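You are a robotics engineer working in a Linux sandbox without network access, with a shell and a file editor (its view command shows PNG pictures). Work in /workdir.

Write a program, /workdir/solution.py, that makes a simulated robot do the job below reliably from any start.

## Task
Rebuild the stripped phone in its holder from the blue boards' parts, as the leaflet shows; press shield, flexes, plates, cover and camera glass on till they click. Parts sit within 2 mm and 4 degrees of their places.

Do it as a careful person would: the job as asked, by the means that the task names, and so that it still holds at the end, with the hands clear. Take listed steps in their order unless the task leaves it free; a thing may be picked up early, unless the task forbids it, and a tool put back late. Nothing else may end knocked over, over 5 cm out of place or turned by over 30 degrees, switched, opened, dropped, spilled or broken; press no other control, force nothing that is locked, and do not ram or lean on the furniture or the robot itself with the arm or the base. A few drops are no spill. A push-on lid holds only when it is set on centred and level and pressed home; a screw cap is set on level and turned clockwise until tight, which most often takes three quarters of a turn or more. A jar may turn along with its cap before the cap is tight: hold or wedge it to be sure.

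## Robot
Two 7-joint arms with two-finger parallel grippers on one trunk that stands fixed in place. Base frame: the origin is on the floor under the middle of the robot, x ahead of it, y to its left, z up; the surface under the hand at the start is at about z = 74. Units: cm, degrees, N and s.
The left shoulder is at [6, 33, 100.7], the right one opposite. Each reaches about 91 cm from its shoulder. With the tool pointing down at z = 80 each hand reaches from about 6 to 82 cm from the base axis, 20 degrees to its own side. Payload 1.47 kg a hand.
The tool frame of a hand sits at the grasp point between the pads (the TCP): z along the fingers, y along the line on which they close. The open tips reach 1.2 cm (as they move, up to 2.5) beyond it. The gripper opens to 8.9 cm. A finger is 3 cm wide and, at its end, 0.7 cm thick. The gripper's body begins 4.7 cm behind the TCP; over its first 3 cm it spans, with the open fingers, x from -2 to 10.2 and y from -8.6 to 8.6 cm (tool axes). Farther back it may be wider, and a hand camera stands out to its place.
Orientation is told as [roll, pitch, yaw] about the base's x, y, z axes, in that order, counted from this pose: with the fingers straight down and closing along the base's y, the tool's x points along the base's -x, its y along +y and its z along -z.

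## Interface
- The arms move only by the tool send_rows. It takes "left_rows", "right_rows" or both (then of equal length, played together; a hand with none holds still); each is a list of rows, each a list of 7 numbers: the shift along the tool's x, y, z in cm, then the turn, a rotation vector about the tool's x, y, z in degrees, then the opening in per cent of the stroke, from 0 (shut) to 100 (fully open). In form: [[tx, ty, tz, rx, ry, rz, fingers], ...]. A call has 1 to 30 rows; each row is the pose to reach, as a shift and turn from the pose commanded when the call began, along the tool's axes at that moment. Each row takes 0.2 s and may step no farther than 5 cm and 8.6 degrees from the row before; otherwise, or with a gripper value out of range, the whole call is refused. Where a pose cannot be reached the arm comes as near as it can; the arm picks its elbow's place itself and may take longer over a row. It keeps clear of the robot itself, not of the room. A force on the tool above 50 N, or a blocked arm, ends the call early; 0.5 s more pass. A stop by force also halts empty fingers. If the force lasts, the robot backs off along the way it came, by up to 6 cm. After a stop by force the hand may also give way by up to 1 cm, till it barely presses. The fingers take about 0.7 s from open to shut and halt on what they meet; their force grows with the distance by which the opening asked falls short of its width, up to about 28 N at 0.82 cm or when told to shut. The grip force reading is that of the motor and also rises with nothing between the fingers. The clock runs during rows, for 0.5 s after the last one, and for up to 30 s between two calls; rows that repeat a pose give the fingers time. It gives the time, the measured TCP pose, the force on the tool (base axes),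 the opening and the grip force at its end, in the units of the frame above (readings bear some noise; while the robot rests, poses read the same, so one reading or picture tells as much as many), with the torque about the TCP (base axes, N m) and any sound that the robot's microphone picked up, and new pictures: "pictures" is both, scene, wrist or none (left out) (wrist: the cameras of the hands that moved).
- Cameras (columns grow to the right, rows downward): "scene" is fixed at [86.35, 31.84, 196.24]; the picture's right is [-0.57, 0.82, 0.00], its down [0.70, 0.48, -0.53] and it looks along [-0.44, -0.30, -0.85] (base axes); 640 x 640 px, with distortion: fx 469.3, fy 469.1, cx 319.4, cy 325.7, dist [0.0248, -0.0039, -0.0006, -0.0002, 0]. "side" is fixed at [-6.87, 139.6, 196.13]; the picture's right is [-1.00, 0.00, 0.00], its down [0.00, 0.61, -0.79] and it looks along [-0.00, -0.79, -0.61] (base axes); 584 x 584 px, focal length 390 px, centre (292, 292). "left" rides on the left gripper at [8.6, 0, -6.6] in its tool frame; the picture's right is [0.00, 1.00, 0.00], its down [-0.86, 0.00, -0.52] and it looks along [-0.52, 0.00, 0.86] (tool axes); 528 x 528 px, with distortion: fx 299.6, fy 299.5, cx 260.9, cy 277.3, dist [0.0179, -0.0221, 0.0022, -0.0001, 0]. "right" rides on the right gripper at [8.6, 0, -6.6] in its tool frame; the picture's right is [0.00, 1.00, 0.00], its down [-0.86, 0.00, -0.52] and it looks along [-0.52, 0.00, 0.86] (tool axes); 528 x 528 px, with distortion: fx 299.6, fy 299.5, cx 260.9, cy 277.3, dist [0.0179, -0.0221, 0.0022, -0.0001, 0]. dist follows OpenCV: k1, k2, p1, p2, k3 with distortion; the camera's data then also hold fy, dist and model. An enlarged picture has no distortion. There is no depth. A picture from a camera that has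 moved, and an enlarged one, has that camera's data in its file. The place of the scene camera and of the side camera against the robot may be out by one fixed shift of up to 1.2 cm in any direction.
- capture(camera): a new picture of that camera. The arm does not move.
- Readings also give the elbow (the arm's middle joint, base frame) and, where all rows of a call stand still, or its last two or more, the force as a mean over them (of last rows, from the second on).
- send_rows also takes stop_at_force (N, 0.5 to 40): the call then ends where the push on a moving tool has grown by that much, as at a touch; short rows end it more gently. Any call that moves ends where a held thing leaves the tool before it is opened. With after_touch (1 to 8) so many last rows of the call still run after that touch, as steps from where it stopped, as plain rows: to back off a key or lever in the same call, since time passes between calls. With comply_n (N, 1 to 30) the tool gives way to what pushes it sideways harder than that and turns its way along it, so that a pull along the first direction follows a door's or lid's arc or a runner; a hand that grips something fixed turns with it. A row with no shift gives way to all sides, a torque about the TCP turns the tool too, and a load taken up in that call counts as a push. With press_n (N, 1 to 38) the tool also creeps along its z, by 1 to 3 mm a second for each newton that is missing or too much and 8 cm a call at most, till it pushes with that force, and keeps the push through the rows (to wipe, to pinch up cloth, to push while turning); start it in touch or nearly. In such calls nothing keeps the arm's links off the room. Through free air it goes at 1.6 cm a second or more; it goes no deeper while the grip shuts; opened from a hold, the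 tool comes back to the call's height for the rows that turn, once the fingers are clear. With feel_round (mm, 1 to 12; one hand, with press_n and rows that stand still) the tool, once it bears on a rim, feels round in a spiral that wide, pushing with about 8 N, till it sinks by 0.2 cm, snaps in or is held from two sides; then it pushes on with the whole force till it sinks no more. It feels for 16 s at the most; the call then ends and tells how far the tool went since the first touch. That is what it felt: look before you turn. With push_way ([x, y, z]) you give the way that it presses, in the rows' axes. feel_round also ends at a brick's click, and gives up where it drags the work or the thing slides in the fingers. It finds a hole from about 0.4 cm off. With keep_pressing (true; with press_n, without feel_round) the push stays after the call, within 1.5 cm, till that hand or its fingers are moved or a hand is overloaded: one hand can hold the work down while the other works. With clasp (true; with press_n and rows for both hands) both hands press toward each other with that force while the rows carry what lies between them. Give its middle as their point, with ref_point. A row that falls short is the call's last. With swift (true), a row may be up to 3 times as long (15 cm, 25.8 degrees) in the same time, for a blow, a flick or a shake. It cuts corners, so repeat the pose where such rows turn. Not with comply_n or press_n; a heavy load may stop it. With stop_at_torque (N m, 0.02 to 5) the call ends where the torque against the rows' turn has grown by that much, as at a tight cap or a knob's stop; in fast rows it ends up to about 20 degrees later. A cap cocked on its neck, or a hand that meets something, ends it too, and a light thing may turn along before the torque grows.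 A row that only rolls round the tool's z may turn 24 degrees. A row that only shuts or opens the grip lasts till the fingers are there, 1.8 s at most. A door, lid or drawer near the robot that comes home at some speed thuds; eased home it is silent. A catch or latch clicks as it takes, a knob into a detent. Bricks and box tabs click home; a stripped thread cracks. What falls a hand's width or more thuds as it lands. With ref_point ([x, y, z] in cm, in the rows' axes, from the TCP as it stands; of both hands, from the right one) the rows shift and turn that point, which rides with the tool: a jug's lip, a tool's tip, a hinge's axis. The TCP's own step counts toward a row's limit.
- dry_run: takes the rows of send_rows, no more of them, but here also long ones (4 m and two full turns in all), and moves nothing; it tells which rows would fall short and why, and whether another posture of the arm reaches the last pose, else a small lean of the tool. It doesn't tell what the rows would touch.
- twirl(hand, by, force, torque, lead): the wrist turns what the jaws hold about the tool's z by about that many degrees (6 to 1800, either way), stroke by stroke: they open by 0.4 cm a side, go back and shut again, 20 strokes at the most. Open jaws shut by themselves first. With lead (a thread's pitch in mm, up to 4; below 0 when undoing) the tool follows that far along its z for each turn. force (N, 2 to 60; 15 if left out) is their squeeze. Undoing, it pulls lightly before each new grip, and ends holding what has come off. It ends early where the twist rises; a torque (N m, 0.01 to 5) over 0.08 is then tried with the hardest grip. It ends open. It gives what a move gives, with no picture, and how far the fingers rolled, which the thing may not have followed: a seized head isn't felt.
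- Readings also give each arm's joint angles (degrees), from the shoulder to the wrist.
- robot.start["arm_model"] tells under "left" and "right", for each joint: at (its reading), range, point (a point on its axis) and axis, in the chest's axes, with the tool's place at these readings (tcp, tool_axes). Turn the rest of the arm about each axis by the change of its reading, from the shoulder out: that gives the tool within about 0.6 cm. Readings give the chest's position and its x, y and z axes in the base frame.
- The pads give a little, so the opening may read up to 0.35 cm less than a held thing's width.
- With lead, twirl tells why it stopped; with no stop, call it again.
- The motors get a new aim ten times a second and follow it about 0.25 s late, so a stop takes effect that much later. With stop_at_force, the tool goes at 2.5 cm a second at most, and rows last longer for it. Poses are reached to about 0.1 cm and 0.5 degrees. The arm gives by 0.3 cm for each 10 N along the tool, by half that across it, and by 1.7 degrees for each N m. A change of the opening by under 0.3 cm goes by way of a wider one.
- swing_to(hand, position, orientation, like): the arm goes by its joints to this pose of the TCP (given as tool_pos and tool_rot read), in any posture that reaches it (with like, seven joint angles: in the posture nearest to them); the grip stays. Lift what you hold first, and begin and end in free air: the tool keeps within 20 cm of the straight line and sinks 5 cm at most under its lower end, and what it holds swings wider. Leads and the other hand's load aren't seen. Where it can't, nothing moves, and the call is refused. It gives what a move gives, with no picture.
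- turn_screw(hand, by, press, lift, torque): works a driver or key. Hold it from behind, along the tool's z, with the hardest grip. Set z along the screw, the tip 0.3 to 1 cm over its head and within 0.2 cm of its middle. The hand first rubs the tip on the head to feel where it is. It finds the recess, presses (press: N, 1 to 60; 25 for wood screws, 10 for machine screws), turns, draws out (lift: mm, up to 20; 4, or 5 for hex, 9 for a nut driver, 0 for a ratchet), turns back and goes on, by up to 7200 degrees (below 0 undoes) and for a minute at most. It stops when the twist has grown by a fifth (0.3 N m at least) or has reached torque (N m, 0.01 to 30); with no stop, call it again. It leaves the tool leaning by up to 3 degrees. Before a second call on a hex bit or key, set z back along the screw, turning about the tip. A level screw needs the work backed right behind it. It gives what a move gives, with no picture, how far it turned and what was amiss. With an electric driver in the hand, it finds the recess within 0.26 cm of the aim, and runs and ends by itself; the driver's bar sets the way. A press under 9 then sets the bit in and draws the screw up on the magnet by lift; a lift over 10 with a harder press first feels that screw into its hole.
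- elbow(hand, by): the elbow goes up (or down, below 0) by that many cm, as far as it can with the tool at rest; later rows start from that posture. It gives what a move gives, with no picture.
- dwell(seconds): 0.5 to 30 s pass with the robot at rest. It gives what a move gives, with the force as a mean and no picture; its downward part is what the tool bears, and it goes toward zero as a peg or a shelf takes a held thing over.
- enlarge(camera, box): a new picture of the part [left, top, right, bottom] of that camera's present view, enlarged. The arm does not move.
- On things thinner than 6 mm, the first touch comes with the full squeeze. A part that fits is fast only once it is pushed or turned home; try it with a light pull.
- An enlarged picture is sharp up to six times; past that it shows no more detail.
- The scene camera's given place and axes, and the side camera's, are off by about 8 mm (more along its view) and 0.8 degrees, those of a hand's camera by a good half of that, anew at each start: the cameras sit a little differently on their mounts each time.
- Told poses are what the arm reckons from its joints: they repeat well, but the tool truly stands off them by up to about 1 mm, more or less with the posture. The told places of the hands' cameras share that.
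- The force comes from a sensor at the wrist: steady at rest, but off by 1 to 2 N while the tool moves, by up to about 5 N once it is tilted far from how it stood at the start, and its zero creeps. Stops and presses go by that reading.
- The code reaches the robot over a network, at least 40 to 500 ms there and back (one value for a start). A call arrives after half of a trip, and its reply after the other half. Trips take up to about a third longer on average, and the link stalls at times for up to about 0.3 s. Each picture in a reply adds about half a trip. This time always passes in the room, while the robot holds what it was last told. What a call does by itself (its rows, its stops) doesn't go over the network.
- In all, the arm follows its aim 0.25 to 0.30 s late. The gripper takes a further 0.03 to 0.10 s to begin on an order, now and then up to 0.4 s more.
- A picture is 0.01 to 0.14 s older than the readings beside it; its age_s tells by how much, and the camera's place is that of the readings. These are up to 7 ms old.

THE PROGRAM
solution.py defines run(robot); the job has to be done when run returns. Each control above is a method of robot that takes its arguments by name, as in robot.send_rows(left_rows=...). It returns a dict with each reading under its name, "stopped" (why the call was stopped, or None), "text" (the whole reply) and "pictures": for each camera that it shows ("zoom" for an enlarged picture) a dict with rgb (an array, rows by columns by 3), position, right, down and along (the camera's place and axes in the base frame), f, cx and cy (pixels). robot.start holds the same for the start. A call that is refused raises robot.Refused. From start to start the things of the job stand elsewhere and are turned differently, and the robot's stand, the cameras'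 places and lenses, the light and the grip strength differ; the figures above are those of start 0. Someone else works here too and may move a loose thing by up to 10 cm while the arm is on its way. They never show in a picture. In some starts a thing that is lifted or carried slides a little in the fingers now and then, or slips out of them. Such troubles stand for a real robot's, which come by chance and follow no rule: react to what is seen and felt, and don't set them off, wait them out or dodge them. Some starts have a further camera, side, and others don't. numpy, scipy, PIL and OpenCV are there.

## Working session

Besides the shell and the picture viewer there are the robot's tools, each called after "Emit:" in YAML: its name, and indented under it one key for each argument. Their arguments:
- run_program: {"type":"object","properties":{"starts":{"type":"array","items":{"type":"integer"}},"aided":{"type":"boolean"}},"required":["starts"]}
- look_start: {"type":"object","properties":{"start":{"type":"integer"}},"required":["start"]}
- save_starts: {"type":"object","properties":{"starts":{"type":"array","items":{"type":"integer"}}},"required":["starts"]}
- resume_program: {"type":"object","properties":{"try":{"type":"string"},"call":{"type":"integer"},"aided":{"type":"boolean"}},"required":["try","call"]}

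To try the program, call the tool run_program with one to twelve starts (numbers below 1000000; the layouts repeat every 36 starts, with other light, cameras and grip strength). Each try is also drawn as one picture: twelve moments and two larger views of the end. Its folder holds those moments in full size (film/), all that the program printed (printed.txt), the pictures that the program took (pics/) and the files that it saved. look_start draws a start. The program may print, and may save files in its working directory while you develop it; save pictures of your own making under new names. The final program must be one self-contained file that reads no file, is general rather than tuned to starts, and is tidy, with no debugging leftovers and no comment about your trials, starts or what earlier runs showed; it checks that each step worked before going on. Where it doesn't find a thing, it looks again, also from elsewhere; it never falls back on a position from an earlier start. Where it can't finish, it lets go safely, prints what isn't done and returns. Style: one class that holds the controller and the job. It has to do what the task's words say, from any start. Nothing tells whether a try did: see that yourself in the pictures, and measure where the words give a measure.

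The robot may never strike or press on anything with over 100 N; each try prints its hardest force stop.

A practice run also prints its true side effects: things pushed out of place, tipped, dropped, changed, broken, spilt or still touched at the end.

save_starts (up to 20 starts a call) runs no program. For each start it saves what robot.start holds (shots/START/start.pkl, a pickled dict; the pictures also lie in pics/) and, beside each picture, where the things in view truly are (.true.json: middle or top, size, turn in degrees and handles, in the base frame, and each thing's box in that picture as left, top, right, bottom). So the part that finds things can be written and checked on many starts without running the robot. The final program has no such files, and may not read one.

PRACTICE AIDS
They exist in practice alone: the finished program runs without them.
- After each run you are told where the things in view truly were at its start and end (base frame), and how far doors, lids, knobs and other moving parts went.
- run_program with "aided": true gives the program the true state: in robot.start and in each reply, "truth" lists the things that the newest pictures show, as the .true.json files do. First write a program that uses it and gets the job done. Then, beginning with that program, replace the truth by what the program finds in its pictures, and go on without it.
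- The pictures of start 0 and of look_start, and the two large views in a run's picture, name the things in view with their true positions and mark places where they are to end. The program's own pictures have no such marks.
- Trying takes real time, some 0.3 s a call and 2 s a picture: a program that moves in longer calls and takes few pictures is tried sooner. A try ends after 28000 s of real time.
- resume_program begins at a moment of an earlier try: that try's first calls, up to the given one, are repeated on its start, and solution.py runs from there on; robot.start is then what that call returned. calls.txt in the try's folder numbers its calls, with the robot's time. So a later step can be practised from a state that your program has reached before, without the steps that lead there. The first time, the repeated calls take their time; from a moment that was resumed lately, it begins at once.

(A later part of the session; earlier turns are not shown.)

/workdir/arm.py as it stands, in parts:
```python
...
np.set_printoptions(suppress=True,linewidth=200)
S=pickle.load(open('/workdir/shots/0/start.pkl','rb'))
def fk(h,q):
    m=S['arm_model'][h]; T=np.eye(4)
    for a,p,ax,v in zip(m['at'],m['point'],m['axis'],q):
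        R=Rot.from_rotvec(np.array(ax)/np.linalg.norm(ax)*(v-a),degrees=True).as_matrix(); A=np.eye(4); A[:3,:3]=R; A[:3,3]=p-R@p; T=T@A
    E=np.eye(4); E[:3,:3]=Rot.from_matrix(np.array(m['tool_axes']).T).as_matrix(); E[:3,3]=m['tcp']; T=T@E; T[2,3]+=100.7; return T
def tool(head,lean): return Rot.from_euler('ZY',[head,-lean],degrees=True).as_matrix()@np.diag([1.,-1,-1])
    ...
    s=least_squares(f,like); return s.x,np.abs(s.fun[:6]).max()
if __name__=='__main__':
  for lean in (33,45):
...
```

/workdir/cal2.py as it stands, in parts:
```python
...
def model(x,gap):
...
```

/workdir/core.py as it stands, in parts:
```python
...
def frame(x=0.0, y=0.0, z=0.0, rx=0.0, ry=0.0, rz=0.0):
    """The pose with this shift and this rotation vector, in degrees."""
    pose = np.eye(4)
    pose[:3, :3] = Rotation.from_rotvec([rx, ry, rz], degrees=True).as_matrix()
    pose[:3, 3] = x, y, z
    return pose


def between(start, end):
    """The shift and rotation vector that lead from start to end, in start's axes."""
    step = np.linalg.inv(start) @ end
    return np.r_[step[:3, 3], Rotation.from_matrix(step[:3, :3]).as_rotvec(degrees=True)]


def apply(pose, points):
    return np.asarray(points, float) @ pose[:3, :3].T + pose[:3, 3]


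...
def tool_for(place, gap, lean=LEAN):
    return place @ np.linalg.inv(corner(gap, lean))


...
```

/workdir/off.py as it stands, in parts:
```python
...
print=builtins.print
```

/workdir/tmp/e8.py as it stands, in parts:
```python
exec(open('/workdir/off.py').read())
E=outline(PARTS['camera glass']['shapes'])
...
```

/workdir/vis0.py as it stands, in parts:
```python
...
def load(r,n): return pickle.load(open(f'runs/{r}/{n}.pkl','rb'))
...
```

```bash
cd /workdir && cat off.py tmp/e10* | head -60; grep -E "^#|^==" runs/023_start25/log.txt | sed -n 1,50p | sed -E 's/gap.*E /E /' | cut -c1-200
```

```text
# offline helpers
import sys,os,glob; sys.path.insert(0,'/workdir')
exec(open('/workdir/core.py').read()); STATE=''; exec(open('/workdir/dev.py').read())
def loadfit(pat):
    f=sorted(glob.glob('/workdir/runs/'+pat+'.pkl'))[0] if not os.path.exists(pat) else pat
    ss,*rest=pickle.load(open(f,'rb'))
    return ([Record(**{**s,'image':np.sqrt(s['image'].astype('f4')/255)}) for s in ss],*rest)
def oldshot(r,n,fix):
    p=pickle.load(open(f'/workdir/runs/{r}_start0/{n}.pkl','rb'))
    return Record(image=np.sqrt(p['rgb'].astype('f4')/255),blocks=[],camera=PhoneBuilder.camera_of(p)@frame(*fix),dist=p.get('dist',np.zeros(5)),focal=np.array([p['f'],p.get('fy',p['f'])]),centre=np.array([p['cx'],p['cy']]))
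def rect(sh,pose,w,h,res,z=0):
    g=np.dstack(np.meshgrid(np.arange(-w/2,w/2,1/res),np.arange(h/2,-h/2,-1/res),[z])); return sample(sh.image,project(sh,apply(pose,g)))
def peaks(sh,pose,z,axis,span,at,half,thr=.012):
    s=np.arange(span[0],span[1],.004); t=np.linspace(at-half,at+half,15); g=np.zeros((15,len(s),3)); g[...,axis]=s; g[...,1-axis]=t[:,None]; g[...,2]=z
    p=sample(sh.image,project(sh,apply(pose,g))).mean(0); d=gaussian_filter1d(p,1.5,axis=0,order=1)*2.5; m=np.linalg.norm(d,axis=1)
    return ' '.join(f'{s[i]:.3f}({np.sign(d[i].sum())*m[i]*100:+.0f})' for i in range(2,len(s)-2) if m[i]==m[max(i-3,0):i+4].max() and m[i]>thr)
SHORT=dict(zip(PARTS,'board dock front ear wide main motor jack speaker battery shield coil bflex long dplate bplate cover glass'.split()))

print=builtins.print
import re,glob,sys,os
for d in sorted(glob.glob('/workdir/runs/'+sys.argv[1]),key=lambda s:int(s.split('start')[1])):
    L=open(d+('/log.txt' if os.path.exists(d+'/log.txt') else '/printed.txt')).read().split('\n'); prev=None; n=0
    for l in L:
        m=re.match(r'#(\d+) t\S+ r tip \[([^]]*)\] yaw (\S+).*E \[([^]]*)\] J \[([^]]*)\]',l)
        if m:
            t=[round(float(x)) for x in m[2].split()]; e=[int(x) for x in m[4].split()]; s=f"#{m[1]} {t} {float(m[3]):.0f} E{e} J[{' '.join(m[5].split())}]"
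            if e[1]<=-41 and prev and prev[0]>-41 and n<4: print(d.split('start')[1],prev[1],'->',s); n+=1
            prev=(e[1],s)
#1 t4.7 l tip [59.443 17.951 95.885] yaw -89.8 tilt [-13.9   0.1] E [ 11  31 130] J [ 16   0   1 126 -21  25  34] 
#2 t5.8 l tip [59.897 17.953 95.143] yaw -89.8 tilt [-13.9   0.1] E [ 11  31 130] J [ 16   0   1 126 -21  25  34] 
#5 t11.8 r tip [ 59.403 -18.05   95.885] yaw -90.0 tilt [-13.9  -0. ] E [ 11 -31 130] J [ 31   0 -15 126 -21  24  33] 
#6 t13.1 r tip [ 59.977 -18.01   95.143] yaw -90.0 tilt [-13.9   0. ] E [ 11 -31 130] J [ 31   1 -15 126 -21  24  33] 
#9 t15.9 l tip [59.897 17.953 95.143] yaw -89.8 tilt [-13.9   0.1] E [ 11  31 130] J [ 16   0   1 126 -21  25  34] 
#10 t17.3 l tip [51.937 29.97  89.983] yaw -90.1 tilt [-13.9  -0. ] E [  5  36 130] J [ 24 -14 -23 150 -27  12  25] 
#11 t19.8 r tip [ 60.21  -22.873  76.056] yaw -65.7 tilt [0.2 0.1] E [ 19 -21 124] J [  53   29  -43  129  132   28 -128] 
#12 t20.7 r tip [ 60.199 -22.839  76.076] yaw -65.7 tilt [0.2 0.1] E [ 19 -21 124] J [  53   29  -43  129  132   28 -128] 
#13 t23.0 r tip [ 60.259 -22.769  74.496] yaw -65.7 tilt [0.2 0.1] E [ 20 -20 123] J [  53   32  -42  128  134   30 -129] stopped in row 9 (right hand): the force on the tool changed by as much as 
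#14 t24.1 r tip [ 60.245 -22.842  76.495] yaw -65.8 tilt [0.1 0.1] E [ 19 -21 125] J [  53   28  -43  129  131   27 -127] 
#15 t27.1 r tip [69.295  7.764 77.071] yaw -89.9 tilt [-0.2 -0.4] E [ 14  -4 103] J [ 83  81 -66  82  67  24  13] 
#16 t28.0 r tip [69.275  7.779 77.171] yaw -89.8 tilt [-0.2 -0.3] E [ 14  -5 104] J [ 83  80 -65  82  65  23  14] 
#18 t29.2 r tip [69.155  7.759 77.211] yaw -89.8 tilt [-0.2 -0.3] E [ 14  -5 104] J [ 83  80 -65  82  65  23  13] 
#19 t30.1 r tip [69.175  7.749 77.211] yaw -89.8 tilt [-0.2 -0.3] E [ 14  -5 104] J [ 83  80 -65  82  65  23  13] 
#20 t32.4 r tip [69.195  7.759 75.671] yaw -89.8 tilt [-0.2 -0.3] E [ 15  -5 103] J [ 82  81 -64  82  65  22  14] stopped in row 9 (right hand): the force on the tool changed by as much as 
#21 t33.5 r tip [69.185  7.807 77.711] yaw -89.9 tilt [-0.2 -0.3] E [ 14  -5 104] J [ 83  79 -65  83  64  23  14] 
#22 t34.8 r tip [69.135  7.659 83.941] yaw -89.8 tilt [-0.2 -0.3] E [ 13  -5 108] J [ 85  73 -69  85  60  27  13] 
#23 t37.3 r tip [ 51.95  -30.01   89.997] yaw -90.0 tilt [-14.  -0.] E [  4 -36 130] J [ 24 -14 -23 150 -26  13  24] 
#24 t39.3 l tip [54.354 25.826 76.105] yaw -82.2 tilt [ 0.1 -0. ] E [ 18  33 128] J [ -10   15   19  139 -139   23  149] 
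#25 t40.2 l tip [54.324 25.846 76.115] yaw -82.2 tilt [ 0.1 -0. ] E [ 18  33 128] J [  -9   15   18  139 -139   23  149] 
#26 t42.7 l tip [54.254 25.846 74.435] yaw -82.2 tilt [ 0.1 -0. ] E [ 20  34 127] J [ -10   18   19  138 -141   25  151] stopped in row 10 (left hand): the force on the tool changed by as much as 
#27 t44.0 l tip [54.264 25.866 76.445] yaw -82.2 tilt [ 0.1 -0. ] E [ 18  33 128] J [ -10   14   19  139 -138   22  149] 
#28 t45.9 l tip [69.04   7.881 77.16 ] yaw -90.1 tilt [-0.3 -0.1] E [ 28  29 120] J [   5   40   20  102 -103   24  110] 
#29 t46.7 l tip [69.15   7.867 77.322] yaw -90.2 tilt [-0.1 -0.2] E [ 28  29 120] J [   5   40   20  102 -104   24  110] 
#31 t47.9 l tip [69.13   7.637 77.172] yaw -90.2 tilt [-0.1 -0.2] E [ 28  29 120] J [   5   40   20  102 -104   24  110] 
#32 t48.8 l tip [69.12   7.657 77.172] yaw -90.2 tilt [-0.1 -0.2] E [ 28  29 120] J [   5   40   20  102 -104   24  110] 
#33 t51.4 l tip [69.12   7.616 75.572] yaw -90.3 tilt [-0.1 -0.2] E [ 29  29 119] J [   6   42   20  101 -106   24  113] stopped in row 10 (left hand): the force on the tool changed by as much as 
#34 t52.5 l tip [69.06   7.626 77.572] yaw -90.3 tilt [-0.1 -0.2] E [ 28  29 120] J [   5   39   20  102 -103   24  110] 
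== main board: state 34 t=52.5
#35 t54.5 l tip [58.082 29.394 76.916] yaw -82.3 tilt [0.1 0.1] E [ 20  35 127] J [ -16   18   19  132 -142   18  146] 
#36 t55.4 l tip [58.252 29.454 76.856] yaw -82.3 tilt [0.1 0.1] E [ 20  35 127] J [ -16   19   19  132 -142   18  146] 
#38 t56.4 l tip [58.222 29.194 76.166] yaw -82.3 tilt [0.1 0.1] E [ 20  35 127] J [ -16   20   20  132 -142   19  146] 
#39 t57.9 l tip [58.192 29.204 75.166] yaw -82.3 tilt [0.1 0.1] E [ 21  36 126] J [ -16   21   20  131 -144   21  148] 
#40 t59.1 l tip [58.22  29.228 75.118] yaw -82.3 tilt [0.1 0.1] E [ 21  36 126] J [ -16   22   20  131 -144   21  148] 
#41 t60.2 l tip [58.192 29.224 75.156] yaw -82.3 tilt [0.1 0.1] E [ 21  36 126] J [ -16   22   20  131 -144   21  148] 
#42 t61.4 l tip [58.202 29.224 75.066] yaw -82.3 tilt [0.1 0.1] E [ 21  36 126] J [ -16   22   20  131 -144   21  148] 
#43 t62.7 l tip [58.23  29.238 75.058] yaw -82.3 tilt [0.1 0.1] E [ 21  36 126] J [ -16   22   20  131 -144   21  148] 
#44 t63.8 l tip [58.202 29.224 75.076] yaw -82.3 tilt [0.1 0.1] E [ 21  36 126] J [ -16   22   20  131 -144   21  148] 
#45 t65.0 l tip [58.192 29.204 74.986] yaw -82.3 tilt [0.1 0.1] E [ 21  36 126] J [ -17   22   20  131 -144   21  148] 
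#46 t66.3 l tip [58.22  29.208 74.958] yaw -82.3 tilt [0.1 0.1] E [ 21  36 126] J [ -17   22   20  131 -144   21  148] 
#47 t67.7 l tip [58.205 29.187 77.107] yaw -82.3 tilt [0.  0.1] E [ 20  35 127] J [ -16   18   20  132 -141   18  145] 
#48 t70.2 l tip [69.032 12.212 76.497] yaw -89.8 tilt [ 0.  -0.2] E [ 28  31 120] J [   0   39   20  105 -111   21  115] 
#49 t71.0 l tip [69.032 12.232 76.517] yaw -89.8 tilt [ 0.  -0.2] E [ 28  31 120] J [   0   38   20  105 -111   21  115] 
#52 t72.8 l tip [69.132 12.263 75.767] yaw -89.7 tilt [ 0.  -0.2] E [ 28  31 120] J [   0   40   20  104 -112   22  116] 
#53 t75.1 l tip [68.994 12.278 77.16 ] yaw -90.2 tilt [ 0.1 -0.2] E [ 28  31 121] J [   0   38   20  105 -110   21  114] 
#56 t76.9 l tip [68.612 12.8   76.836] yaw -90.3 tilt [0.  0.1] E [ 28  31 121] J [   0   37   20  106 -112   21  115] 
#57 t77.8 l tip [68.612 12.801 76.846] yaw -90.2 tilt [0.  0.1] E [ 28  31 121] J [   0   37   20  106 -112   21  115] 
#58 t80.1 l tip [68.602 12.79  75.896] yaw -90.3 tilt [0.  0.1] E [ 28  31 120] J [   0   39   20  106 -114   21  117] stopped in row 8 (left hand): the force on the tool changed by as much as w
#59 t81.3 l tip [68.602 12.821 77.186] yaw -90.2 tilt [0.  0.1] E [ 28  31 121] J [   0   37   20  106 -111   21  115] 
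== dock board: state 59 t=81.3
```

```bash
cd /workdir && cat > tmp/ik1.py <<'EOF'
exec(open('/workdir/off.py').read())
from scipy.optimize import least_squares
import time
S=pickle.load(open('/workdir/shots/0/start.pkl','rb'))
def chain(model,angles):
    pose=frame(z=100.71); out=[]
    for point,axis,turn in zip(np.array(model['point']),np.array(model['axis']),angles-np.array(model['at'])):
        step=frame(0,0,0,*axis*turn); step[:3,3]=point-step[:3,:3]@point
        pose=pose@step; out.append(pose)
    tool=frame(*model['tcp']); tool[:3,:3]=np.transpose(model['tool_axes'])
    return pose@tool, apply(out[2],model['point'][3])
def ik(h,T,j3,j6):
    m=S['arm_model'][h]
    s=least_squares(lambda f:between(chain(m,np.insert(f,2,j3))[0],T),[20,20,110,0,j6,0])
    q=(np.insert(s.x,2,j3)+180)%360-180
    return q,chain(m,q)[1],s.cost
if __name__=='__main__':
  for h,Ps in (('right',[(50,-12,-66),(50,-12,-117),(55,-33,-66),(55,-33,-117),(64,-20,-90),(64,-20,-66),(84,-8,-90),(84,-25,-66),(75,-30,-117),(67,4,-90),(77,17,-90),(70,-8,-90)]),
             ('left',[(50,30,-79),(50,30,-97),(58,22,-90),(84,25,-80),(84,15,-97),(67,16,-90),(77,-7,-90),(67,-7,-90)])):
    for x,y,yaw in Ps:
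        T=tool_for(frame(x,y,84,rz=yaw),2)
        s=f'{h[0]} {x} {y} {yaw}: '
        for j3 in ((-10,-30,-50) if h=='right' else (-10,0,20)):
            t=time.time(); r=[ik(h,T,j3,j6) for j6 in (30,-30)]; q,e,c=min(r,key=lambda r:abs(r[0][4])+1e3*r[2])
            s+=f' | J{np.rint(q).astype(int).tolist()} E{np.rint(e).astype(int).tolist()} {c:.0f}'.replace(',','')
        print(s, round(time.time()-t,2))
EOF
python3 tmp/ik1.py
```

```text
r 50 -12 -66:  | J[37 5 -10 158 3 -28 0] E[13 -29 129] 0 | J[56 6 -30 158 -2 -28 5] E[12 -28 129] 0 | J[73 8 -50 158 -9 -28 12] E[12 -27 129] 0 0.04
r 50 -12 -117:  | J[49 6 -10 136 -71 42 123] E[12 -28 129] 0 | J[68 7 -30 136 -69 40 122] E[11 -27 129] 0 | J[90 40 -50 109 154 -34 -82] E[10 -12 121] 0 0.06
r 55 -33 -66:  | J[-14 14 -10 143 -74 -35 35] E[17 -37 128] 0 | J[6 16 -30 142 -74 -39 38] E[18 -34 128] 0 | J[24 21 -50 141 -74 -46 42] E[20 -31 127] 0 0.04
r 55 -33 -117:  | J[34 15 -10 140 80 -32 -35] E[17 -27 128] 0 | J[54 17 -30 141 80 -27 -32] E[16 -24 127] 0 | J[73 21 -50 143 77 -20 -26] E[14 -21 127] 0 0.03
r 64 -20 -90:  | J[34 22 -10 130 49 -20 -26] E[19 -25 126] 0 | J[49 23 -30 134 22 -17 2] E[18 -23 126] 0 | J[60 27 -50 135 -19 -17 41] E[18 -21 125] 0 0.03
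r 64 -20 -66:  | J[8 22 -10 128 -58 -24 41] E[22 -32 126] 0 | J[26 25 -30 125 -66 -30 53] E[22 -28 125] 0 | J[42 33 -50 123 -69 -39 64] E[23 -23 123] 0 0.03
r 84 -8 -90:  | J[25 55 -10 70 -29 15 48] E[31 -23 113] 0 | J[40 59 -30 71 14 13 20] E[29 -18 112] 0 | J[51 68 -50 68 52 21 -1] E[27 -14 109] 0 0.05
r 84 -25 -66:  | J[13 48 -10 79 65 20 -71] E[31 -28 117] 0 | J[26 52 -30 78 82 29 -75] E[30 -24 115] 0 | J[36 59 -50 78 96 40 -76] E[30 -20 113] 0 0.05
r 75 -30 -117:  | J[13 32 -10 102 -69 19 95] E[26 -29 123] 0 | J[31 55 -30 64 167 -32 -125] E[30 -22 114] 0 | J[51 47 -50 108 16 5 34] E[24 -17 118] 0 0.03
r 67 4 -90:  | J[42 36 -10 96 -63 21 91] E[23 -19 121] 0 | J[58 39 -30 99 -43 13 79] E[20 -16 121] 0 | J[78 50 -50 101 17 9 36] E[15 -10 117] 0 0.03
r 77 17 -90:  | J[43 80 -10 22 -27 47 57] E[28 -13 101] 1 | J[47 81 -30 23 -5 45 52] E[28 -13 101] 1 | J[50 84 -50 23 19 46 47] E[28 -13 101] 1 0.07
r 70 -8 -90:  | J[29 31 -10 104 -75 11 93] E[24 -24 123] 0 | J[57 40 -30 110 51 -9 -14] E[21 -16 120] 5 | J[73 49 -50 106 64 5 -16] E[17 -11 117] 0 0.06
l 50 30 -79:  | J[34 2 -10 161 49 -32 -17] E[12 30 130] 0 | J[24 2 0 161 49 -33 -18] E[12 30 130] 0 | J[4 3 20 161 50 -33 -19] E[12 31 130] 0 0.03
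l 50 30 -97:  | J[9 -1 -10 167 -11 -31 3] E[11 33 130] 0 | J[-1 -1 0 167 -11 -31 4] E[11 33 130] 0 | J[-21 -1 20 167 -12 -31 5] E[11 33 130] 0 0.02
l 58 22 -90:  | J[35 13 -10 145 39 -25 -17] E[16 27 128] 0 | J[26 13 0 144 44 -26 -22] E[17 28 128] 0 | J[7 14 20 143 51 -29 -31] E[18 30 128] 0 0.03
l 84 25 -80:  | J[13 47 -10 83 -38 9 54] E[31 28 117] 0 | J[13 73 0 24 156 -42 -146] E[35 27 104] 3 | J[-9 49 20 79 -73 22 71] E[31 35 116] 0 0.05
l 84 15 -97:  | J[21 50 -10 82 2 4 9] E[30 25 116] 0 | J[11 50 0 80 -29 6 32] E[31 28 116] 0 | J[-3 53 20 76 -62 15 51] E[32 33 115] 0 0.06
l 67 16 -90:  | J[39 30 -10 111 88 -17 -62] E[22 22 123] 0 | J[30 30 0 111 86 -21 -64] E[23 23 123] 0 | J[14 32 20 110 83 -29 -67] E[25 27 123] 0 0.03
l 77 -7 -90:  | J[39 56 -10 65 -39 26 66] E[28 17 113] 0 | J[33 56 0 64 -50 30 71] E[29 18 113] 0 | J[22 58 20 63 -70 38 76] E[31 21 112] 0 0.04
l 67 -7 -90:  | J[45 39 -10 91 -59 24 89] E[23 18 120] 0 | J[37 39 0 91 -66 28 92] E[24 19 120] 0 | J[22 41 20 90 -79 36 95] E[26 23 120] 0 0.05
```

```bash
cd /workdir && python3 tmp/e10*.py '023_*' | cut -c1-220; grep -E "^#.* r tip|^==" runs/023_start27/log.txt | sed -E 's/ t[0-9.]+ r tip//; s/tilt.*E /E /' | awk '/^==/{print;next}{k=$0; match($0,/E \[[^]]*\]/); e=substr($0,RSTART,RLENGTH); if(substr(e,1,9)!=substr(p,1,9)) print substr($0,1,130); p=e}' | head -70
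```

```text
25 #111 [52, -30, 90] -90 E[5, -37, 130] J[31 -15 -31 150 -31 13 28] -> #190 [59, -26, 89] -66 E[13, -42, 128] J[103 -19 -100 146 -5 -10 -24]
25 #270 [52, -30, 90] -90 E[5, -37, 130] J[30 -15 -29 150 -31 13 28] -> #293 [65, -25, 83] -66 E[22, -42, 124] J[138 -31 -130 134 9 -16 -40]
27 #571 [52, -30, 90] -90 E[5, -37, 130] J[30 -15 -30 150 -30 14 27] -> #594 [61, -33, 77] -86 E[24, -41, 123] J[146 -34 -142 141 17 -35 -32]
#5 [ 59.443 -18.051  95.865] yaw -89.9 E [ 11 -31 130] J [ 26   0  -9 126 -21  24  33] 
#11 [ 58.334 -28.655  76.184] yaw -85.7 E [ 24 -34 124] J [ -7  28  15 147   9 -40 -11] 
#13 [ 58.339 -28.666  74.463] yaw -85.8 E [ 26 -34 123] J [ -7  32  14 146   9 -42 -11] stopped in row 9 (right hand): the force o
#14 [ 58.274 -28.677  76.411] yaw -85.8 E [ 24 -34 124] J [ -7  27  14 148  10 -39 -11] 
#15 [69.18  -2.454 77.313] yaw -90.1 E [ 17  -7 111] J [ 76  63 -49  98  70   6 -10] 
#16 [69.25  -2.498 77.275] yaw -90.1 E [ 16  -7 110] J [ 77  64 -51  97  73   7 -11] 
#19 [69.19  -2.437 77.405] yaw -90.0 E [ 17  -7 111] J [ 76  63 -50  98  70   6 -10] 
#22 [69.245 -2.529 83.994] yaw -90.1 E [ 15  -8 114] J [ 81  58 -59 101  63  13  -5] 
#23 [ 51.935 -29.984  89.977] yaw -90.1 E [  4 -36 130] J [ 26 -15 -25 150 -29  13  26] 
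== main board: state 34 t=54.2
== dock board: state 53 t=76.1
#56 [ 55.362 -22.299  76.901] yaw -86.0 E [ 19 -33 128] J [  -7   16   18  134 -152   17  154] 
#59 [ 55.322 -22.297  76.181] yaw -85.6 E [ 20 -33 127] J [  -7   17   18  134 -154   18  155] 
#62 [ 55.263 -22.264  77.16 ] yaw -85.5 E [ 19 -33 128] J [  -7   16   18  134 -152   16  154] 
#63 [69.58  -6.784 76.788] yaw -90.1 E [ 28 -27 120] J [  11   41   13  100 -100   22  111] 
#67 [69.47  -6.764 75.778] yaw -90.1 E [ 29 -27 119] J [  12   42   13   99 -102   22  113] 
#68 [69.403 -6.75  77.095] yaw -89.7 E [ 28 -27 120] J [  11   40   13  100 -100   21  110] 
== front camera: state 82 t=110.8
#83 [69.343 -7.647 83.954] yaw -90.4 E [ 25 -29 123] J [  9  31  16 104 -87  21  97] 
#84 [ 51.964 -29.994  89.989] yaw -90.0 E [  5 -37 130] J [ 29 -15 -28 150 -31  13  27] 
== ear speaker: state 103 t=135.4
== wide camera: state 122 t=157.3
== main camera: state 141 t=177.8
== coin motor: state 160 t=199.5
#163 [ 56.063 -32.166  76.817] yaw -85.9 E [ 23 -34 125] J [ -5  24   4 153  -4 -42  -2] 
#167 [ 56.062 -32.074  75.317] yaw -85.8 E [ 24 -34 124] J [ -4  28   3 152  -4 -44  -2] 
#169 [ 56.018 -32.057  77.086] yaw -85.9 E [ 22 -34 126] J [ -5  23   4 153  -4 -41  -2] 
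#170 [71.594 -6.401 76.947] yaw -90.3 E [ 21 -11 114] J [ 63  56 -38  98  58  -2  -9] 
#174 [71.579 -6.226 75.846] yaw -90.3 E [ 22 -11 113] J [ 61  57 -35  98  58  -4 -10] 
#175 [71.495 -6.289 77.044] yaw -90.2 E [ 21 -11 114] J [ 62  56 -37  99  57  -2  -9] 
#180 [71.482 -6.219 76.106] yaw -90.2 E [ 22 -11 113] J [ 61  57 -36  98  57  -4  -9] stopped in row 9 (right hand): the force on 
#182 [71.582 -6.439 77.236] yaw -90.2 E [ 21 -11 114] J [ 62  56 -37  99  57  -2  -9] 
#188 [71.542 -6.289 76.106] yaw -89.9 E [ 22 -11 113] J [ 60  56 -35  98  57  -4 -10] stopped in row 7 (right hand): the force on 
#189 [71.522 -6.256 77.476] yaw -89.9 E [ 21 -11 114] J [ 62  55 -37  99  56  -3  -9] 
#192 [71.542 -6.279 76.096] yaw -89.9 E [ 22 -11 113] J [ 60  56 -34  98  56  -4 -10] stopped in row 7 (right hand): the force on 
#194 [71.492 -6.115 77.276] yaw -89.8 E [ 21 -11 114] J [ 62  55 -37  99  56  -3  -9] 
#200 [71.502 -6.142 76.126] yaw -90.2 E [ 22 -11 113] J [ 61  57 -36  98  56  -4  -8] stopped in row 8 (right hand): the force on 
#201 [71.512 -6.142 77.386] yaw -90.2 E [ 21 -11 114] J [ 63  56 -38  99  56  -2  -8] 
#204 [71.472 -6.132 76.116] yaw -90.2 E [ 22 -11 113] J [ 61  57 -36  98  56  -4  -8] stopped in row 7 (right hand): the force on 
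#206 [71.512 -6.269 77.366] yaw -90.2 E [ 21 -11 114] J [ 62  55 -37  99  55  -2  -8] 
#210 [71.567 -6.313 76.947] yaw -89.7 E [ 22 -11 114] J [ 61  55 -35  99  55  -4  -9] 
#213 [71.532 -6.253 77.356] yaw -89.7 E [ 21 -11 114] J [ 61  55 -36  99  55  -3  -8] 
#216 [71.537 -6.239 76.087] yaw -90.2 E [ 22 -11 113] J [ 61  56 -35  98  55  -4  -8] stopped in row 7 (right hand): the force on 
#218 [71.427 -6.129 77.317] yaw -90.2 E [ 21 -11 114] J [ 62  55 -37  99  55  -3  -7] 
#224 [71.477 -6.189 76.107] yaw -89.9 E [ 22 -11 114] J [ 60  56 -34  99  55  -5  -8] stopped in row 8 (right hand): the force on 
#225 [71.512 -6.195 77.386] yaw -89.8 E [ 21 -11 114] J [ 62  55 -36  99  54  -3  -7] 
== headphone jack: state 225 t=279.2
#226 [ 56.228 -35.908  76.881] yaw -86.3 E [ 22 -37 125] J [-16  24   6 152 -12 -40  -2] 
#229 [ 56.317 -36.001  76.493] yaw -86.0 E [ 23 -37 125] J [-16  25   6 151 -12 -40  -2] 
#230 [ 56.337 -36.041  75.503] yaw -86.0 E [ 24 -37 124] J [-16  27   6 150 -12 -42  -3] 
#232 [ 56.269 -36.021  77.341] yaw -86.0 E [ 22 -37 126] J [-16  23   7 152 -13 -39  -2] 
#233 [71.536 -7.674 77.113] yaw -90.1 E [ 22 -12 115] J [ 59  53 -34 100  57  -5 -12] 
#241 [71.427 -7.438 77.137] yaw -91.3 E [ 21 -11 114] J [ 62  55 -37 100  57  -3  -9] 
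#243 [71.447 -7.412 76.187] yaw -91.3 E [ 22 -11 114] J [ 61  56 -36  99  57  -4  -9] stopped in row 8 (right hand): the force on 
#244 [71.407 -7.498 77.457] yaw -91.3 E [ 21 -11 114] J [ 62  55 -38 100  57  -3  -9] 
== speaker box: state 244 t=302.5
#245 [ 55.594 -27.675  76.825] yaw -86.2 E [ 22 -32 126] J [  3  24   6 153   7 -41  -3] 
#248 [ 55.65  -27.761  76.516] yaw -85.6 E [ 23 -32 125] J [  3  24   5 152   6 -42  -4] 
#249 [ 55.68  -27.708  75.526] yaw -85.6 E [ 24 -32 124] J [  3  27   5 152   6 -44  -4] 
#251 [ 55.719 -27.697  77.496] yaw -85.6 E [ 22 -32 126] J [  3  22   5 153   7 -40  -4] 
#252 [67.63  -6.946 77.206] yaw -90.4 E [ 19 -11 116] J [ 67  52 -37 105  71  -5 -22] 
#256 [67.445 -6.926 75.997] yaw -90.2 E [ 20 -11 115] J [ 63  51 -31 104  71  -9 -25] 
#257 [67.332 -6.935 77.311] yaw -90.2 E [ 19 -11 116] J [ 66  51 -35 106  71  -7 -23] 
#260 [67.468 -6.9   77.065] yaw -89.7 E [ 20 -11 116] J [ 64  50 -33 105  71  -8 -24] 
#263 [67.498 -6.89  77.435] yaw -89.7 E [ 19 -11 116] J [ 65  50 -34 106  70  -7 -24] 
#264 [67.512 -6.936 77.049] yaw -89.7 E [ 21 -12 116] J [ 61  49 -29 105  71 -11 -26] 
#265 [67.487 -6.92  77.007] yaw -89.7 E [ 20 -12 116] J [ 61  49 -29 105  71 -11 -26] 
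#266 [67.478 -6.956 76.175] yaw -89.6 E [ 21 -12 116] J [ 61  50 -29 104  71 -10 -26] stopped in row 7 (right hand): the force on 
#267 [67.453 -6.87  76.166] yaw -89.7 E [ 20 -12 116] J [ 62  50 -29 104  71 -10 -26] 
#268 [67.423 -6.85  77.374] yaw -89.7 E [ 19 -11 116] J [ 65  50 -34 106  71  -7 -24] 
```

```bash
cd /workdir && awk '/== chip shield/,/== long flex/' runs/023_start24/log.txt | sed -E 's/ E \[.*J \[[^]]*\]//; s/ +/ /g; s/stopped in row.*changed by.*/TOUCH/' | cut -c1-170 | grep -v "fit f.*q=0.[0-4]" | head -150
```

```text
== chip shield: state 236 t=329.4
#237 t331.0 r tip [74.187 -2.49 83.967] yaw -90.2 tilt [ 0.1 -0.1] gap 0.0 17.5N F [0.6, 0.6, 1.1] 
#238 t333.3 r tip [ 51.994 -30.039 89.969] yaw -89.8 tilt [-13.9 -0.2] gap 0.0 18.2N F [0.8, 0.5, 0.3] 
#239 t335.9 l tip [68.596 15.427 76.894] yaw -87.5 tilt [-0.3 -0.1] gap 2.2 0.1N F [-0.2, -0.4, -0.2] 
#240 t337.1 l tip [68.561 15.459 76.935] yaw -87.4 tilt [-0.2 -0.1] gap 2.2 0.1N F [-0.6, -0.9, -0.9] 
 fit f059_chip_shield q=1.00 d=[-0.137 -0.13 0. 0. 0. 0.107] at [68.302 15.602 75.307] -87.17
#242 t338.6 l tip [68.441 15.607 76.305] yaw -87.5 tilt [-0.2 -0.1] gap 2.2 0.0N F [0.1, -0.4, -0.8] 
#243 t340.2 l tip [68.516 15.545 75.286] yaw -87.4 tilt [-0.1 -0.1] gap 2.2 0.1N F [-0.2, -0.4, -0.5] 
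#244 t341.6 l tip [68.432 15.585 75.254] yaw -86.9 tilt [-0.2 -0.1] gap 1.48 6.0N F [-0.2, -0.5, -0.4] 
#245 t343.1 l tip [68.432 15.604 77.024] yaw -87.0 tilt [-0.2 -0.1] gap 1.48 6.4N F [-0.1, -0.5, -0.6] 
GRIP chip shield [ 0.023 0.128 -0.053]
#246 t345.7 l tip [73.834 2.86 77.049] yaw -89.7 tilt [-0.1 -0.3] gap 1.19 0.1N F [0.0, -0.1, -0.6] 
#247 t346.7 l tip [73.834 2.86 77.059] yaw -89.7 tilt [-0.1 -0.3] gap 1.19 0.1N F [0.1, -0.1, -0.5] stopped (left hand): the held thing left the tool; the commanded pose 
#248 t349.0 l tip [65.642 -1.124 86.968] yaw -90.1 tilt [-5.1 -0.1] gap 0.0 22.7N F [-0.6, -1.1, -0.1] 
#249 t350.8 l tip [65.702 -1.114 86.958] yaw -90.0 tilt [-5.1 -0.1] gap 0.0 22.3N F [0.2, -0.4, -0.3] 
#251 t352.5 l tip [65.732 6.886 87.028] yaw -90.0 tilt [-5.1 -0.1] gap 0.0 22.4N F [-0.2, -0.2, -0.6] 
#252 t353.6 l tip [65.722 6.866 87.028] yaw -90.0 tilt [-5.1 -0.1] gap 0.0 22.6N F [-0.1, -0.3, -0.5] 
 fit f060_chip_shield q=0.78 d=[-0.027 0.012 0.121 0. 0. 4.929] at [74.935 7.869 74.121] 179.77
 fit f061_chip_shield q=0.57 d=[ 0.003 -0.008 0.066 0. 0. -0.194] at [74.301 8.08 74.066] -89.87
 fit f062_chip_shield q=0.75 d=[-0.239 0.068 0.287 0. 0. 5.499] at [77.078 2.575 74.287] -0.31
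 fit f063_chip_shield q=0.74 d=[ 0.032 0.096 -0.024 0. 0. -3.545] at [77.329 4.583 73.976] 3.55
 fit f065_chip_shield q=0.76 d=[ 0.055 0.014 -0.141 0. 0. 5.119] at [77.053 2.574 74.359] 179.96
 fit f066_chip_shield q=0.67 d=[-0.043 -0.067 -0.216 0. 0. -0.087] at [74.053 7.85 74.284] 179.91
 fit f067_chip_shield q=0.79 d=[-0.069 -0.063 -0.209 0. 0. -0.1 ] at [74.878 7.846 74.291] 179.90
 fit f068_chip_shield q=0.86 d=[ 0.099 -0.062 0.109 0. 0. -4.087] at [77.104 4.234 74.609] -177.64
 fit f070_chip_shield q=0.57 d=[-0.114 0.086 0.165 0. 0. -2.408] at [73.402 2.39 75.465] 75.66
 fit f071_chip_shield q=0.75 d=[-0.022 0.083 0.1 0. 0. -9.719] at [72.792 4.306 75.4 ] -99.40
 fit f072_chip_shield q=0.76 d=[ 0.086 0.027 -0.078 0. 0. 5.498] at [76.721 2.764 75.222] -179.66
 fit f073_chip_shield q=0.89 d=[-0.017 0.024 0.11 0. 0. -0.431] at [72.692 -6.693 75.41 ] 0.21
 fit f074_chip_shield q=0.82 d=[ 0.096 0.005 -0.178 0. 0. 1.223] at [76.905 4.29 75.122] 1.87
 fit f075_chip_shield q=1.00 d=[ 0.018 0.056 0.328 0. 0. -1.801] at [73.258 2.512 76.178] 76.26
 fit f076_chip_shield q=0.67 d=[ 0.102 0.089 -0.192 0. 0. 1.104] at [76.71 4.174 75.658] 1.75
 fit f077_chip_shield q=0.88 d=[-0.017 0.085 -0.123 0. 0. 1.209] at [76.594 2.7 75.727] -88.47
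 fit f078_chip_shield q=0.86 d=[-0.002 0.074 0.103 0. 0. -0.548] at [72.684 4.285 75.953] -90.23
 fit f079_chip_shield q=0.83 d=[-0.056 -0.054 0.192 0. 0. -0.607] at [72.554 -6.571 76.042] 0.04
SEEK chip shield [73.709 2.883 75.307] [([73.26, 2.51, 76.18], -104), ([72.69, -6.69, 75.41], -180), ([76.59, 2.7, 75.73], -88)]
#254 t359.0 l tip [73.391 2.432 77.777] yaw -103.7 tilt [ 0. -0.] gap 2.2 0.0N F [-0.2, -0.6, -0.8] 
#255 t360.1 l tip [73.392 2.426 77.787] yaw -103.6 tilt [0. 0.1] gap 2.2 0.1N F [0.0, -0.6, -0.8] 
 fit f080_chip_shield q=1.00 d=[-0.06 -0.062 0. 0. 0. 0.217] at [73.212 2.586 76.178] -103.52
#257 t361.5 l tip [73.397 2.525 77.198] yaw -103.6 tilt [0.1 0.1] gap 2.2 0.0N F [-0.2, -0.4, -0.4] 
#258 t363.2 l tip [73.387 2.473 76.178] yaw -103.7 tilt [0.1 0.1] gap 2.2 0.1N F [0.0, -0.4, 0.1] 
#259 t364.6 l tip [73.348 2.488 76.108] yaw -103.7 tilt [0.1 0.1] gap 1.4 5.3N F [-0.1, -0.3, 0.4] 
#260 t365.8 l tip [73.328 2.433 76.158] yaw -103.7 tilt [0.1 0.1] gap 2.12 0.0N F [-0.3, -1.4, 0.4] 
#261 t367.2 l tip [73.393 2.526 76.139] yaw -103.7 tilt [0.2 0.1] gap 2.16 0.1N F [-0.3, -0.4, 2.1] 
#262 t368.6 l tip [73.41 2.577 76.103] yaw -103.7 tilt [0.2 0.1] gap 1.19 1.3N F [0.2, 0.2, 2.0] 
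#263 t369.9 l tip [73.314 2.361 76.116] yaw -103.8 tilt [-0.1 -0.2] gap 2.16 0.0N F [-0.2, -1.8, 2.0] 
#264 t371.4 l tip [73.405 2.485 76.096] yaw -103.7 tilt [-0.1 -0.1] gap 2.2 0.0N F [-1.5, -1.6, 2.3] 
#265 t372.9 l tip [73.427 2.589 75.995] yaw -103.7 tilt [-0.1 -0.1] gap 1.48 6.3N F [-0.2, 0.0, 2.0] 
#266 t374.3 l tip [73.366 2.495 77.165] yaw -103.7 tilt [-0.1 -0.1] gap 1.48 6.5N F [-0.3, -0.5, -0.7] 
GRIP chip shield [-0.054 0.208 -0.183]
#267 t375.6 l tip [73.887 2.883 76.887] yaw -90.5 tilt [ 0.1 -0.2] gap 1.48 6.1N F [-0.4, -0.8, -0.6] 
#268 t376.6 l tip [73.887 2.893 76.887] yaw -90.5 tilt [ 0.1 -0.2] gap 1.48 6.8N F [0.1, -0.7, -0.4] 
 fit f081_chip_shield q=1.00 d=[ 0. -0.097 -0. 0. 0. 0.005] at [73.752 2.895 76.99 ] -90.51
 fit f082_chip_shield q=0.99 d=[-0.017 0.02 0.047 0.012 0.013 -0.034] at [74.504 -1.497 75.74 ] -90.07
TARGET [74.04 2.829 76.153]
#271 t378.9 l tip [74.038 2.789 76.167] yaw -90.0 tilt [ 0.1 -0.2] gap 1.48 6.2N F [-0.4, -0.6, -0.2] 
#272 t381.3 l tip [74.013 2.854 77.505] yaw -90.0 tilt [0. 0.3] gap 3.38 0.1N F [-0.3, -0.3, -0.8] 
 fit f083_chip_shield q=0.99 d=[-0.022 0.005 0.082 0.018 -0.005 -0. ] at [74.489 -1.492 75.775] -90.04
 fit f084_chip_shield q=1.00 d=[ 0.014 -0.021 -0.006 -0. 0. -5.246] at [73.686 2.821 76.118] -95.35
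RESULT chip shield [ 0.014 -0.021 -5.246]
#275 t383.2 l tip [73.599 2.777 77.159] yaw -95.4 tilt [0.2 0. ] gap 0.0 21.3N F [-0.3, -0.8, -0.7] 
#276 t384.3 l tip [73.629 2.828 77.179] yaw -95.3 tilt [0.2 0. ] gap 0.0 21.7N F [-0.1, -0.4, -0.7] 
#277 t387.0 l tip [73.685 2.781 76.147] yaw -95.3 tilt [0.1 0.1] gap 0.0 21.4N F [-0.4, -0.3, -0.4] TOUCH
HEIGHT chip shield 0.021
#278 t389.2 l tip [73.773 2.8 76.092] yaw -95.2 tilt [ 0.5 -0.1] gap 0.0 22.4N F [-0.8, -0.3, 5.1] 
#279 t390.7 l tip [73.564 2.828 76.957] yaw -95.3 tilt [ 0.1 -0. ] gap 0.0 21.7N F [-0.7, -0.7, -0.6] 
== charging coil: state 279 t=390.7
#280 t392.1 l tip [73.514 2.768 83.947] yaw -95.3 tilt [ 0.1 -0. ] gap 0.0 21.2N F [-0.5, -0.5, -0.8] 
#281 t394.9 l tip [52.039 29.996 90.029] yaw -90.1 tilt [-13.8 -0.1] gap 0.0 21.5N F [-0.4, -0.4, -0.2] 
#282 t397.1 r tip [ 63.767 -26.648 76.941] yaw -104.0 tilt [ 0.2 -0.3] gap 4.07 0.1N F [0.8, 0.6, 0.3] 
#283 t398.2 r tip [ 63.763 -26.655 76.93 ] yaw -103.9 tilt [ 0.1 -0.3] gap 4.07 0.1N F [0.6, 0.7, 0.5] 
 fit f085_charging_coil q=1.00 d=[0.029 0.017 0. 0. 0. 0.039] at [ 63.749 -26.66 75.274] -104.10
#285 t399.6 r tip [ 63.757 -26.647 76.211] yaw -103.9 tilt [ 0.2 -0.3] gap 4.07 0.0N F [0.6, 1.4, 0.6] 
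#286 t401.2 r tip [ 63.767 -26.708 75.181] yaw -104.0 tilt [ 0.2 -0.3] gap 4.07 0.0N F [0.6, 1.3, 0.5] 
#287 t402.7 r tip [ 63.75 -26.655 75.104] yaw -104.0 tilt [-0.1 0.1] gap 3.38 7.3N F [0.6, 1.4, 0.7] 
#288 t404.3 r tip [ 63.701 -26.653 77.184] yaw -103.9 tilt [-0.1 0.1] gap 3.38 7.7N F [0.5, 0.9, 0.4] 
GRIP charging coil [-0.005 -0.001 -0.169]
#289 t407.2 r tip [73.193 -3.171 76.833] yaw -89.8 tilt [-0.2 0.4] gap 3.38 7.7N F [0.5, 0.5, 0.5] 
#290 t408.2 r tip [73.203 -3.221 76.833] yaw -89.8 tilt [-0.2 0.4] gap 3.38 7.9N F [0.5, 0.9, 0.7] 
 fit f086_charging_coil q=0.78 d=[ 0.003 -0.03 0. -0. 0. -0.041] at [73.174 -3.224 76.883] -89.89
 fit f087_charging_coil q=1.00 d=[-0.01 -0.01 0.019 0.035 -0.011 -0.046] at [74.489 -1.556 75.621] -90.08
TARGET [73.31 -3.238 76.157]
#293 t410.5 r tip [73.303 -3.195 76.175] yaw -89.8 tilt [ 0. -0.1] gap 3.38 8.1N F [1.0, 0.8, 1.0] 
#294 t412.9 r tip [73.108 -3.232 77.626] yaw -89.9 tilt [ 0.1 -0.1] gap 5.36 0.0N F [0.1, 0.8, 0.7] 
 fit f088_charging_coil q=0.99 d=[ 0.017 -0.009 0.032 0.024 -0.009 -0.041] at [74.49 -1.583 75.635] -90.08
 fit f089_charging_coil q=1.00 d=[-0.034 0.007 0.002 -0. 0. 0.392] at [73.265 -3.234 76.093] -89.76
RESULT charging coil [-0.034 0.007 0.392]
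#297 t415.3 r tip [73.227 -3.212 77.227] yaw -89.9 tilt [ 0.1 -0.1] gap 0.0 17.3N F [0.8, 1.0, 1.0] 
#298 t416.3 r tip [73.227 -3.212 77.227] yaw -89.9 tilt [ 0.1 -0.1] gap 0.0 17.4N F [0.8, 0.7, 0.8] 
#299 t419.1 r tip [73.307 -3.242 76.207] yaw -89.9 tilt [ 0.1 -0.1] gap 0.0 21.5N F [0.4, 1.2, 1.0] TOUCH
HEIGHT charging coil -0.003
#300 t420.5 r tip [73.187 -3.202 77.477] yaw -89.9 tilt [ 0.1 -0.1] gap 0.0 17.2N F [0.8, 0.7, 0.7] 
== battery flex: state 300 t=420.5
#301 t422.9 r tip [ 68.46 -28.447 76.843] yaw -104.0 tilt [-0.1 -0. ] gap 2.88 0.0N F [0.7, 1.3, 0.7] 
#302 t424.0 r tip [ 68.43 -28.397 76.833] yaw -104.0 tilt [-0.1 -0. ] gap 2.88 0.2N F [0.6, 0.9, 1.0] 
 fit f090_battery_flex q=1.00 d=[-0.01 -0.009 0. 0. 0. 0.065] at [ 68.435 -28.418 75.274] -104.08
#304 t425.4 r tip [ 68.439 -28.461 76.123] yaw -104.1 tilt [-0.1 -0.1] gap 2.88 0.0N F [0.6, 0.6, 0.4] 
#305 t427.1 r tip [ 68.389 -28.401 75.143] yaw -104.1 tilt [-0.1 -0.1] gap 2.88 0.0N F [0.6, 1.1, 0.8] 
#306 t428.5 r tip [ 68.416 -28.411 75.166] yaw -104.0 tilt [-0.1 -0. ] gap 2.2 7.1N F [0.6, 0.8, 0.7] 
#307 t430.1 r tip [ 68.384 -28.425 77.096] yaw -104.1 tilt [-0.1 -0.1] gap 2.2 7.4N F [0.5, 0.7, 0.7] 
GRIP battery flex [-0.002 -0.021 -0.108]
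#308 t433.1 r tip [72.576 0.409 76.878] yaw -90.1 tilt [0.1 0. ] gap 2.2 7.3N F [0.6, 1.0, 0.8] 
#309 t434.1 r tip [72.576 0.413 76.888] yaw -90.0 tilt [0.1 0.1] gap 2.2 7.7N F [0.7, 0.9, 0.6] 
 fit f091_battery_flex q=0.99 d=[ 0.002 0.027 -0. -0. 0. -0.024] at [72.625 0.411 76.876] -90.05
 fit f092_battery_flex q=0.98 d=[-0. -0.01 0.022 0.028 0.014 -0.003] at [74.489 -1.566 75.624] -90.04
TARGET [72.571 0.442 76.143]
#312 t436.4 r tip [72.586 0.419 76.128] yaw -90.1 tilt [0.1 0. ] gap 2.2 7.5N F [0.5, 1.3, 1.1] 
#313 t438.8 r tip [72.507 0.463 77.547] yaw -90.0 tilt [0.1 0.1] gap 4.03 0.2N F [0.6, 0.8, 0.6] 
 fit f093_battery_flex q=0.97 d=[-0.001 -0.025 0.03 0.023 0.024 -0.042] at [74.474 -1.565 75.632] -90.08
 fit f094_battery_flex q=1.00 d=[ 0.028 0.003 0.01 -0. 0. -1.654] at [72.593 0.414 76.191] -91.80
RESULT battery flex [ 0.028 0.003 -1.654]
#316 t441.3 r tip [72.632 1.293 77.189] yaw -91.7 tilt [0.2 0.1] gap 0.0 18.9N F [0.6, 0.6, 1.0] 
#317 t442.3 r tip [72.632 1.292 77.199] yaw -91.8 tilt [0.2 0.1] gap 0.0 19.5N F [0.4, 0.9, 1.1] 
#318 t444.9 r tip [72.627 1.273 76.247] yaw -91.7 tilt [0.1 0.1] gap 0.0 19.4N F [0.4, 0.9, 1.1] TOUCH
HEIGHT battery flex 0.046
#319 t447.1 r tip [72.652 1.306 76.154] yaw -92.3 tilt [-0.2 -0.1] gap 0.0 22.6N F [0.0, 0.2, 6.7] 
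#320 t448.5 r tip [72.567 1.301 77.088] yaw -92.3 tilt [-0.7 -0.3] gap 0.0 19.3N F [0.5, 1.0, 0.3] 
== long flex: state 320 t=448.5
```

```bash
cd /workdir && ls runs/023_start24/*{long_flex,back_cover,plate}*.jpg; python3 mont.py 3 560 runs/023_start24/f09[3-9]_*.jpg runs/023_start24/f10[0-9]_*.jpg >/dev/null; cat mont.py; awk '/== long flex/,/== dock plate/' runs/023_start24/log.txt | sed -E 's/ E \[.*J \[[^]]*\]//; s/ +/ /g; s/stopped in row.*changed by.*/TOUCH/' | cut -c1-140 | tail -28
```

```text
runs/023_start24/f095_long_flex.jpg
runs/023_start24/f096_long_flex.jpg
runs/023_start24/f097_long_flex.jpg
runs/023_start24/f098_long_flex.jpg
runs/023_start24/f099_long_flex.jpg
runs/023_start24/f100_dock_plate.jpg
runs/023_start24/f101_dock_plate.jpg
runs/023_start24/f102_dock_plate.jpg
runs/023_start24/f103_dock_plate.jpg
runs/023_start24/f104_dock_plate.jpg
runs/023_start24/f105_board_plate.jpg
runs/023_start24/f106_board_plate.jpg
runs/023_start24/f107_board_plate.jpg
runs/023_start24/f108_board_plate.jpg
runs/023_start24/f109_board_plate.jpg
runs/023_start24/f110_back_cover.jpg
runs/023_start24/f111_back_cover.jpg
runs/023_start24/f112_back_cover.jpg
runs/023_start24/f113_back_cover.jpg
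runs/023_start24/f114_back_cover.jpg
# python3 mont.py cols size files...
import sys,cv2,numpy as np,os
c,s=int(sys.argv[1]),int(sys.argv[2]); ims=[]
for f in [f for f in sys.argv[3:] if not f.endswith('.pkl')]:
    im=cv2.imread(f)
    for k in range(max(1,round(im.shape[1]/im.shape[0]))):
        w=im.shape[0]; a=cv2.resize(im[:,k*w:(k+1)*w] if im.shape[1]>=1.9*w else im,(s,s),interpolation=cv2.INTER_AREA); cv2.putText(a,os.path.basename(f)[:-4],(3,14),0,.5,(0,255,255),1); ims.append(a)
ims+=[ims[0]*0]*(-len(ims)%c)
cv2.imwrite('/workdir/tmp/a.png',np.vstack([np.hstack(ims[i:i+c]) for i in range(0,len(ims),c)]))
#326 t456.2 r tip [ 72.156 -19.449 75.149] yaw -104.0 tilt [0.2 0. ] gap 7.85 6.2N F [0.3, 0.7, 1.1] 
#327 t458.1 r tip [ 72.086 -19.459 77.639] yaw -104.1 tilt [ 0.2 -0. ] gap 7.85 6.3N F [0.7, 0.7, 0.8] 
GRIP long flex [-0.017 0. -0.127]
#328 t460.5 r tip [74.866 -2.323 76.869] yaw -90.1 tilt [ 0.4 -0.1] gap 7.85 6.4N F [0.6, 1.1, 0.8] 
#329 t461.6 r tip [74.859 -2.333 76.889] yaw -90.1 tilt [ 0.5 -0.1] gap 7.85 6.6N F [0.9, 0.6, 1.0] 
 fit f096_long_flex q=0.97 d=[ 0.001 0.026 0. 0. 0. -0.109] at [74.888 -2.334 76.864] -90.18
 fit f097_long_flex q=0.97 d=[-0.003 0.021 0.049 -0.013 -0.01 -0.047] at [74.52 -1.563 75.651] -90.09
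TARGET [74.848 -2.362 76.172]
#332 t464.0 r tip [74.82 -2.338 76.188] yaw -90.0 tilt [ 0. -0.2] gap 7.85 6.7N F [0.5, 1.0, 1.0] 
#333 t466.4 r tip [74.568 -2.345 77.723] yaw -89.9 tilt [ 0.1 -0.1] gap 8.89 0.1N F [0.4, 0.7, 0.7] 
 fit f098_long_flex q=0.96 d=[-0.006 -0.018 0.025 -0.006 -0.017 0.049] at [74.481 -1.561 75.627] -89.99
 fit f099_long_flex q=0.98 d=[ 0.008 0.035 0.111 0. -0. -0.065] at [74.818 -2.367 76.29 ] -90.05
RESULT long flex [ 0.008 0.035 -0.065]
#336 t469.1 r tip [74.788 1.377 77.235] yaw -90.3 tilt [-0.1 -0. ] gap 0.0 22.5N F [1.2, 0.9, 0.8] 
#337 t470.3 r tip [74.798 1.353 77.245] yaw -90.3 tilt [-0.1 -0.1] gap 0.0 23.1N F [0.5, 1.0, 0.8] 
#338 t472.9 r tip [74.798 1.293 76.195] yaw -90.3 tilt [-0.1 -0.1] gap 0.0 23.0N F [0.6, 1.3, 2.1] TOUCH
HEIGHT long flex -0.003
#339 t475.1 r tip [74.828 1.353 76.171] yaw -90.5 tilt [-0.5 -0.6] gap 0.0 21.9N F [0.8, 1.3, 5.4] 
#340 t477.3 r tip [74.878 1.374 76.141] yaw -90.9 tilt [-0.5 -1.1] gap 0.0 21.9N F [-0.5, 0.9, 13.0] 
#341 t478.9 r tip [74.574 1.216 76.242] yaw -90.9 tilt [-1.4 -1.5] gap 0.0 23.0N F [0.6, 0.6, 1.5] 
#342 t481.0 r tip [74.938 -6.025 77.323] yaw -90.2 tilt [-0.3 -0.1] gap 0.0 22.5N F [1.0, 0.5, 0.6] 
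#343 t482.0 r tip [74.862 -6.058 77.199] yaw -90.1 tilt [0.2 0.1] gap 0.0 22.8N F [0.4, 0.8, 0.7] 
#344 t484.7 r tip [74.882 -5.988 76.239] yaw -90.1 tilt [0.2 0.1] gap 0.0 22.9N F [1.2, 0.8, 1.4] TOUCH
HEIGHT long flex 0.04
#345 t486.9 r tip [74.908 -5.976 76.193] yaw -90.2 tilt [-0.3 -0.5] gap 0.0 22.4N F [0.3, 1.0, 5.8] 
#346 t489.1 r tip [74.978 -5.927 76.149] yaw -90.8 tilt [-0.7 -0.8] gap 0.0 22.3N F [-1.6, -0.3, 13.7] heard: snap
#347 t490.6 r tip [74.719 -6.057 76.3 ] yaw -90.8 tilt [-1.5 -1. ] gap 0.0 22.8N F [0.6, 0.7, 0.9] 
== dock plate: state 347 t=490.6
```

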